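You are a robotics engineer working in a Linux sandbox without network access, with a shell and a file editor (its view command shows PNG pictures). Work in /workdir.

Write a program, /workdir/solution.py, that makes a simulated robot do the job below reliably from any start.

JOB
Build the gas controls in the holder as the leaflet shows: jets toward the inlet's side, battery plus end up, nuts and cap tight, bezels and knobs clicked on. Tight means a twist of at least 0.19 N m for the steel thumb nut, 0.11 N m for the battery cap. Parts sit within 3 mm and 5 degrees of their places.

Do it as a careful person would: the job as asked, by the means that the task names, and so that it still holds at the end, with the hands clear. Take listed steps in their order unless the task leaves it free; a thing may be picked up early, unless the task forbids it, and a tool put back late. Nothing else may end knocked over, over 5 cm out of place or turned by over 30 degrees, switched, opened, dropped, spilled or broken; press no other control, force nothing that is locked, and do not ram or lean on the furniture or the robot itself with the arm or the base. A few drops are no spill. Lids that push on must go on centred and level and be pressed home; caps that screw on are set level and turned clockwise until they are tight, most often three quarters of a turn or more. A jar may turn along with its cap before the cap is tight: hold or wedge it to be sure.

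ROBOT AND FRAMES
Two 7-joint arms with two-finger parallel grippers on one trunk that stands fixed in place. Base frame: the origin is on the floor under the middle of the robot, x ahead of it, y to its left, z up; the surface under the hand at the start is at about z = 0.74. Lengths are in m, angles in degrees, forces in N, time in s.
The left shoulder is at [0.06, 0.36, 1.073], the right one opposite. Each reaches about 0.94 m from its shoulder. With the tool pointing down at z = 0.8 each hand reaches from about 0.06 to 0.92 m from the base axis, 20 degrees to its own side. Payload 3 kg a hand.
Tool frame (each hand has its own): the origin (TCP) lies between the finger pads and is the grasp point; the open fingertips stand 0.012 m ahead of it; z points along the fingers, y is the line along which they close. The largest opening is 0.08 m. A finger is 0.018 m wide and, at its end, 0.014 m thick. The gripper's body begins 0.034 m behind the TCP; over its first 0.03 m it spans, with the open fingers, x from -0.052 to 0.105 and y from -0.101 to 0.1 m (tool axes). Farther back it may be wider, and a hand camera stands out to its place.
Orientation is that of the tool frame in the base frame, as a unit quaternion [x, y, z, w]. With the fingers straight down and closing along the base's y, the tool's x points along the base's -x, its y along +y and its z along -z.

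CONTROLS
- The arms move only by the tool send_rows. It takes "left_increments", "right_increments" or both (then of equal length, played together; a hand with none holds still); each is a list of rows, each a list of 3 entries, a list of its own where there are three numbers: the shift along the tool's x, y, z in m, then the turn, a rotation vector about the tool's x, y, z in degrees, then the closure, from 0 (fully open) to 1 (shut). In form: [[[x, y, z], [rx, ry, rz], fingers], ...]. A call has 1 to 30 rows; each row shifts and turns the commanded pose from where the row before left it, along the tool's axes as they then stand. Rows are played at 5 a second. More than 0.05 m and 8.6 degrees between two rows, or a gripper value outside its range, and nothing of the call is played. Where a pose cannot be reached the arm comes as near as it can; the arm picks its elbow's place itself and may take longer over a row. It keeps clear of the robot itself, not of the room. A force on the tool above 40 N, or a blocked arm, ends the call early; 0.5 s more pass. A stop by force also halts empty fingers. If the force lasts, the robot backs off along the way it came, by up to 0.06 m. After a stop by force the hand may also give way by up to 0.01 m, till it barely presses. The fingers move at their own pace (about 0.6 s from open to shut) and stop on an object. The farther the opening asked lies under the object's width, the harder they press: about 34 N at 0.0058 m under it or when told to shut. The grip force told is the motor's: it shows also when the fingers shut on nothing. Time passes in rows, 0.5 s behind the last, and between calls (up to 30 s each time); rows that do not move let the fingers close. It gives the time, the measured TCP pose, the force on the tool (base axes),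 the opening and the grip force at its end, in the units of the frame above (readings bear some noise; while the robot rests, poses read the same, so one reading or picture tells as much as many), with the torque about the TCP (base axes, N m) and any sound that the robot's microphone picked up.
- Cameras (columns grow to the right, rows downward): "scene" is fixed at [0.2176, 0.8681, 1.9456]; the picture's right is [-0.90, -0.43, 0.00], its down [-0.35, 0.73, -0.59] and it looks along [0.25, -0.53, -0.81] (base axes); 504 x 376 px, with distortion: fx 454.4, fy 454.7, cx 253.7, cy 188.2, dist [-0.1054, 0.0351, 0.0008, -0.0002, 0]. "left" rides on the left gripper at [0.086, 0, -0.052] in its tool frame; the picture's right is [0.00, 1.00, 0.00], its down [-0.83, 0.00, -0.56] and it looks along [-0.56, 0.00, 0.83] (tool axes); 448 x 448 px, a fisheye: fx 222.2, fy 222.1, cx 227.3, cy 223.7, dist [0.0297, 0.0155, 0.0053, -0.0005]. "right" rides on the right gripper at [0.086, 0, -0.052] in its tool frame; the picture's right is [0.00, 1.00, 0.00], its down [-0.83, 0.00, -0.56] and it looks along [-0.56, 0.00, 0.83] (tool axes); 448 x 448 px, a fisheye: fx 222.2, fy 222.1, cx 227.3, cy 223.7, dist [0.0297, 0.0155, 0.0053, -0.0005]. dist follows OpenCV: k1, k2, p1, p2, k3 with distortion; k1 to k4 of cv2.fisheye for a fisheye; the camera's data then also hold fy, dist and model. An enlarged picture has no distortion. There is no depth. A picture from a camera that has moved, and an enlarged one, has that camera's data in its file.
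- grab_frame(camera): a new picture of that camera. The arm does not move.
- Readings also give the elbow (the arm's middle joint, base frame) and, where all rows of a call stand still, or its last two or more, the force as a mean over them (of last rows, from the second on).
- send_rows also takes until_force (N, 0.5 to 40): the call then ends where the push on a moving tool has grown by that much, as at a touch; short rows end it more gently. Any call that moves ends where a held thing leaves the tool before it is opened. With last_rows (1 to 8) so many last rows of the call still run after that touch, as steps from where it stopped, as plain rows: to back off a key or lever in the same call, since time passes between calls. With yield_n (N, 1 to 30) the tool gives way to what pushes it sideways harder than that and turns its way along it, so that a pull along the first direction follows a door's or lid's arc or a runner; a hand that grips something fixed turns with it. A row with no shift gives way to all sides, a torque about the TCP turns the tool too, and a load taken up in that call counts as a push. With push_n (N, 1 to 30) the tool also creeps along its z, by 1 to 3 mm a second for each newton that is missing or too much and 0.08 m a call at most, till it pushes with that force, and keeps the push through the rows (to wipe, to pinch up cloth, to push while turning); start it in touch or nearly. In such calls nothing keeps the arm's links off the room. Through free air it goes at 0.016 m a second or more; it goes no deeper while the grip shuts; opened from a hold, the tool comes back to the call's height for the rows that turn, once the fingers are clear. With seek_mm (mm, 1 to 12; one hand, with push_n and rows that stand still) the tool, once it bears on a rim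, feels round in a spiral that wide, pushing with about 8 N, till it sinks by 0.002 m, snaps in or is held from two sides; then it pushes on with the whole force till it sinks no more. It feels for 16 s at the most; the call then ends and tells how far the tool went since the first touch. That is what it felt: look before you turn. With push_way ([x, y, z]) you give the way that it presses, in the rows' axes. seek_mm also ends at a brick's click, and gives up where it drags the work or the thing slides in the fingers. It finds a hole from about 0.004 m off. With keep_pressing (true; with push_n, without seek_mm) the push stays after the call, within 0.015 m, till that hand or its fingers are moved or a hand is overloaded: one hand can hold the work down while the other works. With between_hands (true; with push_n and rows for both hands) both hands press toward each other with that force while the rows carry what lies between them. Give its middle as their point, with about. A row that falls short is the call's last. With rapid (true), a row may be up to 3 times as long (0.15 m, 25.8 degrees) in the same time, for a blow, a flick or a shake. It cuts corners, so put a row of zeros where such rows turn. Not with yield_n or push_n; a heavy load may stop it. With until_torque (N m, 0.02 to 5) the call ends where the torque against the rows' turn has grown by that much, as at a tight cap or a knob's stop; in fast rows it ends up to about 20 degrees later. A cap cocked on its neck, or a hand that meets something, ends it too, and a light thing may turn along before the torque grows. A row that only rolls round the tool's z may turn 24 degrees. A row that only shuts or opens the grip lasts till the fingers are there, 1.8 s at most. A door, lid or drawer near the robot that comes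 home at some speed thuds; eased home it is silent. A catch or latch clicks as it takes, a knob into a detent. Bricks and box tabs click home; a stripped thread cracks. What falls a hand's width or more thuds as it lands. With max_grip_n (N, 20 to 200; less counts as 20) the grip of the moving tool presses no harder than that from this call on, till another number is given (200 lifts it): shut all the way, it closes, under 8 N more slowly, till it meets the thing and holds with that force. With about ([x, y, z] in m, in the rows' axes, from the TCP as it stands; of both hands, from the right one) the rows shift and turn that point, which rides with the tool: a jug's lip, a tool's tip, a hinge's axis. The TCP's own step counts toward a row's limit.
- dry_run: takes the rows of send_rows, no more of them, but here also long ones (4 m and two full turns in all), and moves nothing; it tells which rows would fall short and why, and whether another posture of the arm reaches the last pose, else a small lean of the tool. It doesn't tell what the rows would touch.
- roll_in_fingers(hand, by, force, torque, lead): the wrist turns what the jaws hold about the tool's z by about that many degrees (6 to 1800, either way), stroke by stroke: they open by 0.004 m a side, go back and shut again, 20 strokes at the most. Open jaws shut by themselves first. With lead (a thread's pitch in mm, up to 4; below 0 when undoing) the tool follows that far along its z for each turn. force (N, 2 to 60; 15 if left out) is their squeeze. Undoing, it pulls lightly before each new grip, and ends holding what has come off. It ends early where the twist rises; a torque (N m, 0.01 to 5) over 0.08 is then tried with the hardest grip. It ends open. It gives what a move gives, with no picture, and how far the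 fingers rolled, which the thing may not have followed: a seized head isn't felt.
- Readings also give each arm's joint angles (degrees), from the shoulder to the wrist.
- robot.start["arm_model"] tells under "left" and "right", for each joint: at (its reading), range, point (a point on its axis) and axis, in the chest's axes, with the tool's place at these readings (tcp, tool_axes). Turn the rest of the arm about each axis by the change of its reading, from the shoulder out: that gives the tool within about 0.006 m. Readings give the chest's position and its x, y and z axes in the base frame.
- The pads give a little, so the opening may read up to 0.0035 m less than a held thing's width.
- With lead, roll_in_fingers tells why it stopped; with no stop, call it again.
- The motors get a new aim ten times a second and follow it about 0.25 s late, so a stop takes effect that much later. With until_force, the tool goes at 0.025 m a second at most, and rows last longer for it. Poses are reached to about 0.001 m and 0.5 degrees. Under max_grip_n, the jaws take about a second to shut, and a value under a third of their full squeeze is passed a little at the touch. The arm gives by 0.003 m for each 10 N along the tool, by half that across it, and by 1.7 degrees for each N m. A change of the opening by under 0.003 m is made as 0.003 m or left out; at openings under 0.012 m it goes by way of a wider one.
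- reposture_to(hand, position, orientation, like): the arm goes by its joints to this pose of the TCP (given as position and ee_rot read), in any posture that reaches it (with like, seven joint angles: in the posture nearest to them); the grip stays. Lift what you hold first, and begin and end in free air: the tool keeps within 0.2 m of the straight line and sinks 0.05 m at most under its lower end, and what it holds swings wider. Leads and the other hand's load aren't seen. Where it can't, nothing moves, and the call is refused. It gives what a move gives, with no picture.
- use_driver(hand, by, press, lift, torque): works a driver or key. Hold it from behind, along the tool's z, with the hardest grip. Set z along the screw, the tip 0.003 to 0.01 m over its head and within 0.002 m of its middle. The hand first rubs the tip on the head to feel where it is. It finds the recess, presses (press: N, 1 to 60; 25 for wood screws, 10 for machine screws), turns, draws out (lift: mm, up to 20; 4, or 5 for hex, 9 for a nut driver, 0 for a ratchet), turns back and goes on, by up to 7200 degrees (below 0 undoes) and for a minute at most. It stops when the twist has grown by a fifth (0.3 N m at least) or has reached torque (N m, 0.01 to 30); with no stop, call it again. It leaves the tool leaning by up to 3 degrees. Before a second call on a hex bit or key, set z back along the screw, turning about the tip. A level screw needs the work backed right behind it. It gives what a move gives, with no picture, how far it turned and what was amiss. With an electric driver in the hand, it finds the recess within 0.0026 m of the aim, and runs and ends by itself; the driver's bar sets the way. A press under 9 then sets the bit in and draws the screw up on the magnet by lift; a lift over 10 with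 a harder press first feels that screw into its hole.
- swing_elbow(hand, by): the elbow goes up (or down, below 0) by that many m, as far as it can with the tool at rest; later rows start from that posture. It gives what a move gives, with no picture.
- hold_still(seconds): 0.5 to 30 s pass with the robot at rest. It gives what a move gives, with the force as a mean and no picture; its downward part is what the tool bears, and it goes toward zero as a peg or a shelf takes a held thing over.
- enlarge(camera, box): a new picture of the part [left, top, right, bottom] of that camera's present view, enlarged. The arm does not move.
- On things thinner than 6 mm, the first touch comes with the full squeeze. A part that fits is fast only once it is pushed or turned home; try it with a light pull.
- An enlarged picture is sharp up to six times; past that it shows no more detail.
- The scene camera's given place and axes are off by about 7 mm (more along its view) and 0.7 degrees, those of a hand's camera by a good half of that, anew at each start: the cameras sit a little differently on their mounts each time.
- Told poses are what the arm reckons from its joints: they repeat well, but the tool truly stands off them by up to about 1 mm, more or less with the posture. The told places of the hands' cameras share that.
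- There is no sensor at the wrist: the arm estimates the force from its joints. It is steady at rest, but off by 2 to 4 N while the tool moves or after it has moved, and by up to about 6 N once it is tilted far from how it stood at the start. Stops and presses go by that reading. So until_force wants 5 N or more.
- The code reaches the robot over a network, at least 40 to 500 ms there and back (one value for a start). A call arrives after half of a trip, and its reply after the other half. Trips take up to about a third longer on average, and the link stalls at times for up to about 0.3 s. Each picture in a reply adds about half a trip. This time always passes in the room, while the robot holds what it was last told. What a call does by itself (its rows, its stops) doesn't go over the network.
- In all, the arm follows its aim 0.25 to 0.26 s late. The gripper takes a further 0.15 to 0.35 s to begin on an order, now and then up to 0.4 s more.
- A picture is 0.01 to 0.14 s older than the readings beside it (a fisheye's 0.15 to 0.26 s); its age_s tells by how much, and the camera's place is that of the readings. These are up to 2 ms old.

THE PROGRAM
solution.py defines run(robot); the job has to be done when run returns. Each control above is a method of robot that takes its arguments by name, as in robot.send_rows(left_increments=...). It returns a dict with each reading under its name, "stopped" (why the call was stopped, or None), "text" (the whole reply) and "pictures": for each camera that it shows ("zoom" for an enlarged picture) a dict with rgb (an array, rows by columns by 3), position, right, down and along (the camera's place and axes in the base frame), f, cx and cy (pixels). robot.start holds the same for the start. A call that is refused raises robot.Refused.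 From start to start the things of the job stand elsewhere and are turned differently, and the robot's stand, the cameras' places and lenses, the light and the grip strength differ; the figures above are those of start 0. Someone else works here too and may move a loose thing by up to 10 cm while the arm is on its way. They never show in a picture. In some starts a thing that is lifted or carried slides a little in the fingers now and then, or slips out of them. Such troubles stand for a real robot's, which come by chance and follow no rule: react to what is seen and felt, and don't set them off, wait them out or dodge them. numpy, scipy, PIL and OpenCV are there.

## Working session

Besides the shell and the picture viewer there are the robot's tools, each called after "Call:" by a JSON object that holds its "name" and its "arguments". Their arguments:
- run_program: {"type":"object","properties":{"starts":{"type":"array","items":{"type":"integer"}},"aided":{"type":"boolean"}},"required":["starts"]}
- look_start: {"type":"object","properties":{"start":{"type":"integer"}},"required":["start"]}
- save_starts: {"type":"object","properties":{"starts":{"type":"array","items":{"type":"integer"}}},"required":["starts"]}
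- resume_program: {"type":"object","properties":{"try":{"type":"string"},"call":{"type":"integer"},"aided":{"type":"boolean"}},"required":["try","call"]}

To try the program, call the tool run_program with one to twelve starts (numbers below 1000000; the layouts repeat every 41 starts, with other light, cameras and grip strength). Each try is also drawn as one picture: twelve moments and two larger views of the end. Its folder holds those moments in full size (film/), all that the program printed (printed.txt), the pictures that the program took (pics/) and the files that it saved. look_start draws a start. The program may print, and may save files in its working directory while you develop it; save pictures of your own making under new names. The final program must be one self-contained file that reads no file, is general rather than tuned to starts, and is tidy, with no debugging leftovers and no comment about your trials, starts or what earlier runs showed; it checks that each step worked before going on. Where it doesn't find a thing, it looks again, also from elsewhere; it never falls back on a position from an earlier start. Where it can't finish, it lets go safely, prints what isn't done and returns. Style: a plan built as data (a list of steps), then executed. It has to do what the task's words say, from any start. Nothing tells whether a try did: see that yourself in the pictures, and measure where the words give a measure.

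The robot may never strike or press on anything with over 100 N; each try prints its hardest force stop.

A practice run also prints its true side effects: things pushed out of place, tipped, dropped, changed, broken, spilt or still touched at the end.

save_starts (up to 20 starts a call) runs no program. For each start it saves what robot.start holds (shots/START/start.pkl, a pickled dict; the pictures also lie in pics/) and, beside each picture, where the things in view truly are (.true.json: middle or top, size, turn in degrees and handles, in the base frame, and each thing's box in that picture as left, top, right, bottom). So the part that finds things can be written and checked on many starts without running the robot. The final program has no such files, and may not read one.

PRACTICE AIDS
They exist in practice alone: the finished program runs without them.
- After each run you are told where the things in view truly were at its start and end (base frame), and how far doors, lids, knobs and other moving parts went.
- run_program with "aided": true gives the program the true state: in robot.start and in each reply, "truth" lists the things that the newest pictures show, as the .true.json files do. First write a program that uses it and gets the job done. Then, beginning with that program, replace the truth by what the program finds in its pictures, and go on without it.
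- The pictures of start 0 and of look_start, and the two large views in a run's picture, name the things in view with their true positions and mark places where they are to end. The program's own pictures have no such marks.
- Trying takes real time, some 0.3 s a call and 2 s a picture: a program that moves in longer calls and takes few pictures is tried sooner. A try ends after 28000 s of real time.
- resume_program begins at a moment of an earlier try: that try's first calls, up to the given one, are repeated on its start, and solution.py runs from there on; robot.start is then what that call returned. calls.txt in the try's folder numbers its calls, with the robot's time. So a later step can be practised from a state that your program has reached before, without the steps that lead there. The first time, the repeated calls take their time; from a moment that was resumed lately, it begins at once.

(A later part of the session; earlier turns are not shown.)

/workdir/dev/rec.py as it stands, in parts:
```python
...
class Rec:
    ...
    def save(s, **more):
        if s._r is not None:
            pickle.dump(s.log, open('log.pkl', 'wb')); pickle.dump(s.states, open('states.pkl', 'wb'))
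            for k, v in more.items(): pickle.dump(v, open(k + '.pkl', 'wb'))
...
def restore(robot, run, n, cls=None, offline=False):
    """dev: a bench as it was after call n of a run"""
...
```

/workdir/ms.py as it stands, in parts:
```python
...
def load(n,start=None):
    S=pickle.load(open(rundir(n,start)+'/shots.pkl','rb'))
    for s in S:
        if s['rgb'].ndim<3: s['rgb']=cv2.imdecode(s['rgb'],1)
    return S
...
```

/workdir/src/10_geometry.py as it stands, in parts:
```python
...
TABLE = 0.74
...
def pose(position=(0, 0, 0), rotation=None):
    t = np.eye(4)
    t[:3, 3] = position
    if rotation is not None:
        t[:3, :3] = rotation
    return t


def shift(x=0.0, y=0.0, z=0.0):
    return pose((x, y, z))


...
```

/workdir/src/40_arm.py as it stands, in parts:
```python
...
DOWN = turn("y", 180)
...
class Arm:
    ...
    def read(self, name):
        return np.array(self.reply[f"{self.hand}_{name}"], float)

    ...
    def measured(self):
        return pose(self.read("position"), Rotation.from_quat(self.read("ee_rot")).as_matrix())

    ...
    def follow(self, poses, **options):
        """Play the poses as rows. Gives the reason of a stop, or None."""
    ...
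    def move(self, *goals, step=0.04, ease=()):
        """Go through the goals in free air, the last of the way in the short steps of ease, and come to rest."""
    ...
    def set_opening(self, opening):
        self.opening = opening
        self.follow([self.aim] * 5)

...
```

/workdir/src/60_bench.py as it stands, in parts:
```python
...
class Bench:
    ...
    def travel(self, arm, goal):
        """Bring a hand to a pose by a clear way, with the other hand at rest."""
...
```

```bash
cd /workdir && cat > dev/lg.py <<'EOF'
import pickle,sys,numpy as np
np.set_printoptions(suppress=True,linewidth=200,precision=4)
log=pickle.load(open(f'/workdir/runs/{sys.argv[1]}/log.pkl','rb')); a,b=int(sys.argv[2]),int(sys.argv[3])
for i,(n,k,r) in enumerate(log):
    if a<=i<=b and n not in('enlarge','start'):
        h=k.get('hand') or ('left' if 'left_increments' in k else 'right')
        o={x:v for x,v in k.items() if 'increments' not in x and x!='hand'}
        print(i,'%.1f'%r['t'],n,h[0],len(k.get(h+'_increments',[])),o,np.array(r[h+'_position']),'F',np.array(r[h+'_wrist_force']).round(1),'g',r[h+'_finger_gap'],*([np.array(r[h+'_joint angles']).round().astype(int)] if 'q' in sys.argv[4:] else []),r['stopped'] or '', r['text'] if 't' in sys.argv[4:] else '')
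EOF
./py dev/lg.py 009_start20 0 75 q | cut -c1-170; ./py dev/lg.py 009_start20 153 153 t
```

```text
1 3.8 send_rows r 15 {} [ 0.3595 -0.5195  1.1001] F [-0.8  1.   0.6] g 0.08 [ -1 -43 -24 150 -17  71 -13]  
2 4.9 swing_elbow r 0 {'by': 0.2} [ 0.3596 -0.5194  1.1   ] F [-0.4  1.1  0.4] g 0.08 [ -7 -42 -18 150 -13  70 -16]  
3 6.1 send_rows r 3 {} [ 0.3603 -0.5204  1.1002] F [-1.2  1.7  1.2] g 0.08 [ -7 -41 -19 150 -13  70 -16]  
4 9.1 send_rows l 12 {} [0.5735 0.0401 1.1109] F [-1.7  1.7 -0.4] g 0.08 [16 22 16 82  4 94 31]  
6 12.7 send_rows l 12 {} [0.7375 0.249  0.9985] F [-1.1  1.   1. ] g 0.08 [  5  19   4 113 -12  24  19]  
8 15.1 send_rows l 8 {} [0.7024 0.2487 0.9572] F [-1.1  0.3 -0.3] g 0.08 [  3  25   8 102  -4  53  12]  
10 17.6 send_rows l 8 {} [0.5598 0.2484 0.8858] F [ 0.2  1.2 -0.4] g 0.08 [  2  21  10 117   1  64  11]  
12 21.4 send_rows l 15 {} [0.62   0.2195 0.9258] F [-2.1  0.1 -1.2] g 0.08 [ 12  16   2 121  -1  43  74]  
14 26.5 send_rows l 21 {} [0.6745 0.2043 0.9902] F [-1.5  0.8 -0.6] g 0.08 [ -8  14  22 120  16  31 -50]  
15 27.4 swing_elbow l 0 {'by': 0.2} [0.6745 0.2043 0.9901] F [-1.4  0.9 -0.5] g 0.08 [ -8  14  22 120  16  31 -50]  
16 28.6 send_rows l 3 {} [0.6741 0.2043 0.9901] F [-1.2  1.6 -0.4] g 0.08 [ -9  14  22 120  16  31 -51]  
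18 31.9 send_rows l 12 {} [0.6143 0.3123 0.8943] F [-0.8  0.   0. ] g 0.08 [ -2  19  10 120 -22  50 -47]  
20 35.8 send_rows l 15 {} [0.6632 0.2703 0.9254] F [-0.8  1.3  1.3] g 0.08 [ -15   23   25  113  -13   47 -123]  
21 36.7 swing_elbow l 0 {'by': 0.2} [0.6632 0.2703 0.9254] F [-0.6  1.3  1.3] g 0.08 [ -15   23   25  113  -13   47 -123]  
22 37.9 send_rows l 3 {} [0.6632 0.2704 0.9264] F [-0.4  1.2  0.6] g 0.08 [ -15   22   25  113  -13   47 -123]  
24 40.4 send_rows l 8 {} [0.5692 0.2093 0.99  ] F [-0.4  0.3 -0.9] g 0.08 [ -20   12   34  116    7   68 -140]  
25 41.3 swing_elbow l 0 {'by': 0.2} [0.5692 0.2092 0.9899] F [-0.1  0.4 -0.9] g 0.08 [ -20   12   34  116    7   68 -140]  
26 42.5 send_rows l 3 {} [0.5692 0.2092 0.99  ] F [-0.2  0.5 -0.9] g 0.08 [ -20   12   34  116    7   68 -140]  
28 50.5 send_rows l 26 {} [0.3602 0.5204 1.1014] F [-0.4  0.2 -0.4] g 0.08 [-53 -42  22 150  15  71 -42]  
29 51.5 swing_elbow l 0 {'by': 0.2} [0.3602 0.5204 1.1013] F [-0.6  0.4  0. ] g 0.08 [-48 -41  17 150  12  70 -39]  
30 52.8 send_rows l 3 {} [0.3593 0.5199 1.1003] F [-0.1  0.3  1.2] g 0.08 [-48 -41  17 150  12  70 -39]  
31 57.2 send_rows r 19 {} [ 0.7375 -0.0789  1.0002] F [-1.2  0.3  1. ] g 0.08 [ 19  27   5 100 -22  32  39]  
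33 59.6 send_rows r 8 {} [ 0.7027 -0.0788  0.9576] F [-1.4  0.1  1.3] g 0.08 [14 34 12 88 -7 59 28]  
35 62.1 send_rows r 8 {} [ 0.5612 -0.0795  0.8865] F [2.5 0.1 0. ] g 0.08 [ 12  29  16 105   2  66  26]  
37 65.9 send_rows r 15 {} [ 0.6209 -0.0496  0.9259] F [ 1.1 -0.3  2.1] g 0.08 [ 26  25   3 106  -2  49  90]  
39 71.0 send_rows r 21 {} [ 0.6748 -0.0339  0.9908] F [-0.7 -0.9 -1.8] g 0.08 [  2  24  26 108  -3  30 -23]  
40 71.9 swing_elbow r 0 {'by': 0.2} [ 0.6748 -0.0339  0.9908] F [-0.7 -0.9 -1.8] g 0.08 [  2  24  26 108  -3  30 -23]  
41 73.1 send_rows r 3 {} [ 0.6741 -0.0355  0.9898] F [-1.4  0.1 -0.1] g 0.08 [  2  24  27 108  -2  30 -23]  
43 76.4 send_rows r 12 {} [ 0.6144 -0.1432  0.8933] F [1.4 1.6 0.6] g 0.08 [  7  28  18 108 -22  59 -32]  
45 80.3 send_rows r 15 {} [ 0.6631 -0.1015  0.925 ] F [-0.5 -0.1  0.4] g 0.08 [  -6   32   34  102  -22   52 -104]  
46 81.4 swing_elbow r 0 {'by': 0.2} [ 0.6631 -0.1016  0.9251] F [ 1.5 -0.7  0.6] g 0.08 [   1   30   25  102  -16   51 -107]  
47 82.6 send_rows r 3 {} [ 0.6632 -0.1014  0.9251] F [ 1.6 -1.4  1.1] g 0.08 [   1   30   25  101  -16   52 -107]  
49 85.0 send_rows r 8 {} [ 0.5703 -0.0401  0.989 ] F [ 0.7 -1.1  0.2] g 0.08 [  -6   24   37  103    3   67 -121]  
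50 86.3 swing_elbow r 0 {'by': 0.2} [ 0.5704 -0.0398  0.9893] F [ 1.2 -2.1  1.3] g 0.08 [   9   21   20  103   10   68 -126]  
51 87.5 send_rows r 3 {} [ 0.5691 -0.0404  0.989 ] F [ 1.  -2.4  1.8] g 0.08 [   9   21   20  103   10   68 -126]  
53 95.6 send_rows r 26 {} [ 0.3624 -0.521   1.1002] F [-0.6  1.7  0.9] g 0.08 [-28 -39   0 150   0  69 -28]  
54 98.0 send_rows l 9 {} [0.5114 0.5357 1.021 ] F [-1.6  0.5 -0.7] g 0.08 [-50   4  32 120  -8  76 -15]  
55 99.0 swing_elbow l 0 {'by': 0.2} [0.5113 0.5357 1.021 ] F [-1.7  0.5 -0.8] g 0.08 [-50   4  32 120  -8  76 -15]  
56 100.2 send_rows l 3 {} [0.5114 0.5358 1.022 ] F [-1.7  0.5 -0.7] g 0.08 [-50   4  32 119  -8  77 -15]  
58 103.5 send_rows l 11 {} [0.7829 0.5352 1.0477] F [-0.5  0.3 -0.2] g 0.08 [-32  43  30  64 -20  78  -5]  
59 104.7 swing_elbow l 0 {'by': 0.2} [0.783  0.5355 1.0483] F [-1.5 -0.6 -1. ] g 0.08 [-27  41  22  64 -14  78  -7]  
60 105.9 send_rows l 3 {} [0.783  0.5355 1.0478] F [-1.2 -0.6 -0.8] g 0.08 [-27  41  22  64 -14  78  -7]  
62 109.2 send_rows l 12 {} [0.783  0.2357 1.0466] F [-1.   0.9 -0.6] g 0.08 [ -6  38  24  69 -15  76  17]  
63 110.6 swing_elbow l 0 {'by': 0.2} [0.7829 0.2357 1.0468] F [-0.5  1.5 -0.1] g 0.08 [ 7 36  4 69 -2 74 11]  
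64 111.8 send_rows l 3 {} [0.7821 0.2358 1.0477] F [0.1 0.2 0.3] g 0.08 [ 8 36  4 70 -3 74 11]  
66 115.0 send_rows l 11 {} [0.5111 0.2364 1.0209] F [-0.4  0.1 -0.2] g 0.08 [  8   1   6 122   4  76  12]  
68 118.5 send_rows l 13 {} [0.3601 0.5203 1.1006] F [-0.4  0.3 -0.3] g 0.08 [ -8 -41 -17 150 -12  70 -17]  
69 122.6 send_rows r 17 {} [ 0.5109 -0.0638  1.0209] F [ 1.2 -2.   0.3] g 0.08 [ -7  15  40 109   1  77  33]  
70 123.5 swing_elbow r 0 {'by': 0.2} [ 0.5109 -0.0639  1.0209] F [ 1.3 -2.1  0.2] g 0.08 [ -7  15  40 109   1  77  33]  
71 124.7 send_rows r 3 {} [ 0.512  -0.0638  1.0216] F [ 0.9 -3.  -0.2] g 0.08 [ -7  15  40 109   2  77  32]  
73 127.9 send_rows r 11 {} [ 0.7822 -0.064   1.047 ] F [-0.7 -0.3 -0.1] g 0.08 [ 13  58  26  35 -21  90  27]  
74 128.8 swing_elbow r 0 {'by': 0.2} [ 0.7821 -0.0639  1.0471] F [-0.6 -0.4 -0.1] g 0.08 [ 13  58  26  35 -21  90  27]  
75 130.1 send_rows r 3 {} [ 0.7824 -0.0647  1.0479] F [-0.6 -0.7  0.4] g 0.08 [ 12  56  26  39 -21  88  28]  
153 276.2 swing_elbow r 0 {'by': 0.2} [ 0.4448 -0.221   1.0268] F [-2.  -0.3  1.7] g 0.08  t: 276.2
left_position: [0.3602, 0.5198, 1.1005]
left_ee_rot: [0.002, 1.0, 0.001, -0.003]
left_wrist_force: [-1.1, 0.6, -0.1]
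left_ft_torque: [0.06, -0.04, 0.05]
left_finger_gap: 0.08
left_grasp_force: 0.0
left_joint angles: [-10.6, -40.4, -15.0, 150.1, -10.5, 69.9, -18.7]
left_elbow: [-0.086, 0.3541, 1.3649]
right_position: [0.4448, -0.221, 1.0268]
right_ee_rot: [0.383, 0.924, 0.002, 0.001]
right_wrist_force: [-2.0, -0.3, 1.7]
right_ft_torque: [0.19, -0.15, -0.01]
right_finger_gap: 0.08
right_grasp_force: 0.0
right_joint angles: [15.9, -21.1, 3.9, 147.8, 1.8, 53.1, 63.5]
right_elbow: [0.023, -0.365, 1.397]
right hand out of reach, approached as far as the arm can: row 1
chest position: [0.0002, -0.0002, 1.073]
chest axes: [[1.0, 0.0, 0.0], [0.0, 1.0, 0.0001], [0.0, -0.0001, 1.0]]
```

```bash
cd /workdir && cat > dev/x1.py <<'EOF'
def say(arm, tag):
    r = arm.reply
    print(tag, 't %.1f' % r['t'], 'z %.2f' % ((arm.measured[2, 3] - TABLE - 0.012) * 1000), 'aim %.2f' % ((arm.aim[2, 3] - TABLE - 0.012) * 1000), 'F', arm.read('wrist_force'), r.get(arm.hand + '_mean force'), r['stopped'], '|', [l for l in r['text'].split('\n') if not l.startswith(('left_', 'right_', 't:', 'chest'))])
def run(robot):
    robot, bench = restore(robot, '009_start20', 156)
    try:
        arm = bench.arms[0]
        top = pose((0.46, 0.3, TABLE + 0.012 + 0.004)) @ DOWN
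        bench.travel(arm, shift(0, 0, 0.03) @ top); arm.set_opening(0.02)
        arm.move(top, step=0.01); say(arm, 'top')
        arm.follow([shift(0, 0, -0.001 * k) @ top for k in (1, 2, 3, 3, 3)]); say(arm, '1 above')
        for k in range(7):
            arm.follow([shift(0, 0, -0.0005) @ arm.aim, shift(0, 0, -0.001) @ arm.aim] + [shift(0, 0, -0.001) @ arm.aim] * 3); say(arm, 'step')
        for speed in (0.5, 1, 2, 4):
            arm.move(top, step=0.003)
            arm.follow([shift(0, 0, -0.001 * speed * k) @ top for k in range(1, int(12 / speed))], until_force=6); say(arm, f'speed {speed}')
        for push in (5, 15, 30):
            arm.move(shift(0, 0, -0.003) @ top, step=0.003)
            arm.follow([arm.aim] * 10, push_n=push); say(arm, f'push {push}')
        arm.move(top, step=0.003)
    except Exception: traceback.print_exc()
    robot.save()
EOF
./build dev/rec.py dev/x1.py
```

```text
1424 solution.py
```

Call:
{"name": "resume_program", "arguments": {"try": "009_start20", "call": 156}}

```text
start 20: the program ran to its end; ended at 333 s after 29 calls; force stops 0; side effects: none; picture: runs/010_start20/film.png
truly, at the start (base frame, m): gas manifold middle [0.734, 0.078, 0.774], turned -94.0 degrees; control strip middle [0.837, 0.089, 0.762], turned -88.0 degrees; gas valve middle [0.765, 0.427, 0.793], turned 139.0 degrees; gas valve middle [0.544, 0.184, 0.779], turned 148.0 degrees; gas valve middle [0.836, 0.551, 0.779], turned -55.0 degrees; white spacer middle [0.73, 0.334, 0.772], turned -43.0 degrees; white spacer middle [0.584, 0.432, 0.758], turned 156.0 degrees; teal battery middle [0.528, -0.097, 0.765], turned -171.0 degrees; black bezel middle [0.723, -0.146, 0.761], turned 114.0 degrees; small silver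 knob middle [0.883, -0.252, 0.753], turned -42.0 degrees; black bezel middle [0.536, -0.318, 0.747], turned 154.0 degrees; small silver knob middle [0.628, 0.06, 0.765], turned -59.0 degrees; black bezel middle [0.677, -0.392, 0.747], turned -92.0 degrees; small silver knob middle [0.805, -0.201, 0.767], turned -142.0 degrees; steel thumb nut middle [0.829, 0.466, 0.747], turned 126.0 degrees; steel thumb nut middle [0.846, 0.335, 0.747], turned -16.0 degrees
truly, at the end (base frame, m): gas manifold middle [0.734, 0.078, 0.774], turned -94.0 degrees; control strip middle [0.837, 0.089, 0.762], turned -88.0 degrees; gas valve middle [0.765, 0.427, 0.793], turned 139.0 degrees; gas valve middle [0.544, 0.184, 0.779], turned 148.0 degrees; gas valve middle [0.836, 0.551, 0.779], turned -55.0 degrees; white spacer middle [0.73, 0.334, 0.772], turned -43.0 degrees; white spacer middle [0.584, 0.432, 0.758], turned 156.0 degrees; teal battery middle [0.528, -0.097, 0.765], turned -171.0 degrees; black bezel middle [0.723, -0.146, 0.761], turned 114.0 degrees; small silver knob middle [0.883, -0.252, 0.753], turned -42.0 degrees; black bezel middle [0.536, -0.318, 0.747], turned 154.0 degrees; small silver knob middle [0.628, 0.06, 0.765], turned -59.0 degrees; black bezel middle [0.677, -0.392, 0.747], turned -92.0 degrees; small silver knob middle [0.805, -0.201, 0.767], turned -142.0 degrees; steel thumb nut middle [0.829, 0.466, 0.747], turned 126.0 degrees; steel thumb nut middle [0.846, 0.335, 0.747], turned -16.0 degrees
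and): the force on the tool changed by as much as was asked; the commanded pose now lies on the row's line, as far along as the tool got | ["left joints allow a turn about the tool's z of: [270.0, -160.0]", "stopped in row 9 (left hand): the force on the tool changed by as much as was asked; the commanded pose now lies on the row's line, as far along as the tool got"]
speed 1 t 314.4 z 0.00 aim 0.00 F [-1.5  1.9  2.6] None stopped in row 7 (left hand): the force on the tool changed by as much as was asked; the commanded pose now lies on the row's line, as far along as the tool got | ["left joints allow a turn about the tool's z of: [270.0, -160.0]", "stopped in row 7 (left hand): the force on the tool changed by as much as was asked; the commanded pose now lies on the row's line, as far along as the tool got"]
speed 2 t 317.3 z 0.10 aim 0.10 F [-1.1  1.4  2. ] None stopped in row 4 (left hand): the force on the tool changed by as much as was asked; the commanded pose now lies on the row's line, as far along as the tool got | ["left joints allow a turn about the tool's z of: [270.0, -160.0]", "stopped in row 4 (left hand): the force on the tool changed by as much as was asked; the commanded pose now lies on the row's line, as far along as the tool got"]
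speed 4 t 320.0 z 0.10 aim 0.10 F [-1.1  0.7  0.7] None stopped in row 2 (left hand): the force on the tool changed by as much as was asked; the commanded pose now lies on the row's line, as far along as the tool got | ["left joints allow a turn about the tool's z of: [270.0, -160.0]", "stopped in row 2 (left hand): the force on the tool changed by as much as was asked; the commanded pose now lies on the row's line, as far along as the tool got"]
push 5 t 323.8 z 0.00 aim 0.00 F [-2.   0.9  3.3] [-2.27, 0.88, 4.54] None | ["left joints allow a turn about the tool's z of: [270.0, -160.0]"]
push 15 t 327.6 z -0.30 aim -0.30 F [-7.4  0.9 16.6] [-6.74, 0.87, 14.55] None | ["left joints allow a turn about the tool's z of: [270.0, -160.0]"]
push 30 t 331.5 z -0.30 aim -0.30 F [-9.   2.7 30.3] [-8.61, 2.74, 29.14] None | ["left joints allow a turn about the tool's z of: [270.0, -160.0]"]
Traceback (most recent call last):
  File "solution.py", line 1422, in run
    arm.move(top, step=0.003)
    ~~~~~~~~^^^^^^^^^^^^^^^^^
  File "solution.py", line 924, in move
    raise Trouble(f"the {self.hand} hand did not get there ({stopped or 'out of reach'})")
<run_path>.Trouble: the left hand did not get there (out of reach)
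```

```bash
cd /workdir && cut -c1-210 runs/010_start20/printed.txt | head -30; ./py dev/lg.py 010_start20 157 200 | cut -c1-170
```

```text
top t 293.7 z 3.50 aim 4.00 F [-0.8  0.4  1.9] [-0.74, 0.4, 1.8] None | ["left joints allow a turn about the tool's z of: [270.0, -160.0]"]
1 above t 295.3 z 0.50 aim 1.00 F [-1.4  0.   0.7] [-1.32, 0.0, 0.68] None | ["left joints allow a turn about the tool's z of: [270.0, -160.0]"]
step t 296.9 z 0.10 aim 0.00 F [-1.1  0.2  2.5] [-1.38, 0.06, 2.52] None | ["left joints allow a turn about the tool's z of: [270.0, -160.0]"]
step t 298.6 z 0.10 aim -1.00 F [-2.1  0.7  6.5] [-2.02, 0.62, 6.46] None | ["left joints allow a turn about the tool's z of: [270.0, -160.0]"]
step t 300.2 z 0.00 aim -2.00 F [-2.8  0.8  9.1] [-2.79, 0.74, 9.23] None | ["left joints allow a turn about the tool's z of: [270.0, -160.0]"]
step t 301.8 z 0.00 aim -3.00 F [-3.7  1.  11.9] [-3.6, 0.94, 11.97] None | ["left joints allow a turn about the tool's z of: [270.0, -160.0]"]
step t 303.4 z 0.00 aim -4.00 F [-4.5  1.1 14.8] [-4.44, 1.24, 14.79] None | ["left joints allow a turn about the tool's z of: [270.0, -160.0]"]
step t 305.0 z 0.00 aim -5.00 F [-5.2  1.4 17.5] [-5.25, 1.48, 17.56] None | ["left joints allow a turn about the tool's z of: [270.0, -160.0]"]
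step t 306.6 z 0.00 aim -6.00 F [-6.   1.5 20.2] [-6.06, 1.67, 20.34] None | ["left joints allow a turn about the tool's z of: [270.0, -160.0]"]
speed 0.5 t 310.9 z 0.30 aim 0.30 F [-1.5  0.6  1.2] None stopped in row 9 (left hand): the force on the tool changed by as much as was asked; the commanded pose now lies on the row's line, as far along as the 
speed 1 t 314.4 z 0.00 aim 0.00 F [-1.5  1.9  2.6] None stopped in row 7 (left hand): the force on the tool changed by as much as was asked; the commanded pose now lies on the row's line, as far along as the to
speed 2 t 317.3 z 0.10 aim 0.10 F [-1.1  1.4  2. ] None stopped in row 4 (left hand): the force on the tool changed by as much as was asked; the commanded pose now lies on the row's line, as far along as the to
speed 4 t 320.0 z 0.10 aim 0.10 F [-1.1  0.7  0.7] None stopped in row 2 (left hand): the force on the tool changed by as much as was asked; the commanded pose now lies on the row's line, as far along as the to
push 5 t 323.8 z 0.00 aim 0.00 F [-2.   0.9  3.3] [-2.27, 0.88, 4.54] None | ["left joints allow a turn about the tool's z of: [270.0, -160.0]"]
push 15 t 327.6 z -0.30 aim -0.30 F [-7.4  0.9 16.6] [-6.74, 0.87, 14.55] None | ["left joints allow a turn about the tool's z of: [270.0, -160.0]"]
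push 30 t 331.5 z -0.30 aim -0.30 F [-9.   2.7 30.3] [-8.61, 2.74, 29.14] None | ["left joints allow a turn about the tool's z of: [270.0, -160.0]"]
Traceback (most recent call last):
  File "solution.py", line 1422, in run
    arm.move(top, step=0.003)
    ~~~~~~~~^^^^^^^^^^^^^^^^^
  File "solution.py", line 924, in move
    raise Trouble(f"the {self.hand} hand did not get there ({stopped or 'out of reach'})")
<run_path>.Trouble: the left hand did not get there (out of reach)
157 283.6 send_rows r 12 {} [ 0.3595 -0.5187  1.1009] F [-1.4  0.5 -0.2] g 0.08  
158 284.8 swing_elbow r 0 {'by': 0.2} [ 0.3597 -0.5183  1.1009] F [-0.8 -1.8  0.6] g 0.08  
159 286.0 send_rows r 3 {} [ 0.3604 -0.5199  1.1002] F [-1.2 -1.9  0.6] g 0.08  
160 289.5 send_rows l 14 {} [0.46   0.3013 0.7851] F [-0.1  0.6  1.5] g 0.08  
161 291.9 send_rows l 5 {} [0.46   0.3013 0.7852] F [-0.1  0.7  1.5] g 0.0197  
162 293.7 send_rows l 6 {} [0.4597 0.3016 0.7555] F [-0.8  0.4  1.9] g 0.0197  
163 295.3 send_rows l 5 {} [0.4606 0.3018 0.7525] F [-1.4  0.   0.7] g 0.0197  
164 296.9 send_rows l 5 {} [0.4607 0.3018 0.7521] F [-1.1  0.2  2.5] g 0.0197  
165 298.6 send_rows l 5 {} [0.4607 0.3018 0.7521] F [-2.1  0.7  6.5] g 0.0197  
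166 300.2 send_rows l 5 {} [0.4607 0.3018 0.752 ] F [-2.8  0.8  9.1] g 0.0194  
167 301.8 send_rows l 5 {} [0.4607 0.3018 0.752 ] F [-3.7  1.  11.9] g 0.0194  
168 303.4 send_rows l 5 {} [0.4607 0.3018 0.752 ] F [-4.5  1.1 14.8] g 0.0194  
169 305.0 send_rows l 5 {} [0.4607 0.3018 0.752 ] F [-5.2  1.4 17.5] g 0.0194  
170 306.6 send_rows l 5 {} [0.4607 0.3018 0.752 ] F [-6.   1.5 20.2] g 0.0194  
171 308.4 send_rows l 6 {} [0.4599 0.3018 0.7551] F [-1.8  0.2 -0.5] g 0.0197  
172 310.9 send_rows l 23 {'until_force': 6} [0.4605 0.3016 0.7523] F [-1.5  0.6  1.2] g 0.0197 stopped in row 9 (left hand): the force on the tool changed by as much as w
173 312.3 send_rows l 4 {} [0.4595 0.3    0.7561] F [-0.8  2.  -0.2] g 0.0197  
174 314.4 send_rows l 11 {'until_force': 6} [0.4602 0.3002 0.752 ] F [-1.5  1.9  2.6] g 0.0197 stopped in row 7 (left hand): the force on the tool changed by as much as w
175 315.8 send_rows l 4 {} [0.46  0.3   0.756] F [-1.1  0.6 -0.7] g 0.0197  
176 317.3 send_rows l 5 {'until_force': 6} [0.4593 0.2996 0.7521] F [-1.1  1.4  2. ] g 0.0197 stopped in row 4 (left hand): the force on the tool changed by as much as wa
177 318.7 send_rows l 4 {} [0.4604 0.3001 0.756 ] F [-0.4  0.4 -1.4] g 0.0197  
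178 320.0 send_rows l 2 {'until_force': 6} [0.4607 0.3001 0.7521] F [-1.1  0.7  0.7] g 0.0197 stopped in row 2 (left hand): the force on the tool changed by as much as wa
179 321.2 send_rows l 3 {} [0.4594 0.2995 0.7531] F [-1.   0.7  0. ] g 0.0197  
180 323.8 send_rows l 10 {'push_n': 5} [0.4596 0.2995 0.752 ] F [-2.   0.9  3.3] g 0.0197  
181 325.0 send_rows l 3 {} [0.4601 0.3006 0.7518] F [-2.8 -0.2  3. ] g 0.0197  
182 327.6 send_rows l 10 {'push_n': 15} [0.46   0.3006 0.7517] F [-7.4  0.9 16.6] g 0.0194  
183 328.9 send_rows l 3 {} [0.4603 0.3005 0.7517] F [-5.1  0.1 11.2] g 0.0194  
184 331.5 send_rows l 10 {'push_n': 30} [0.4603 0.3005 0.7517] F [-9.   2.7 30.3] g 0.0194  
185 332.9 send_rows l 4 {} [0.4608 0.3007 0.752 ] F [-3.1  4.2 18.2] g 0.0197  
```

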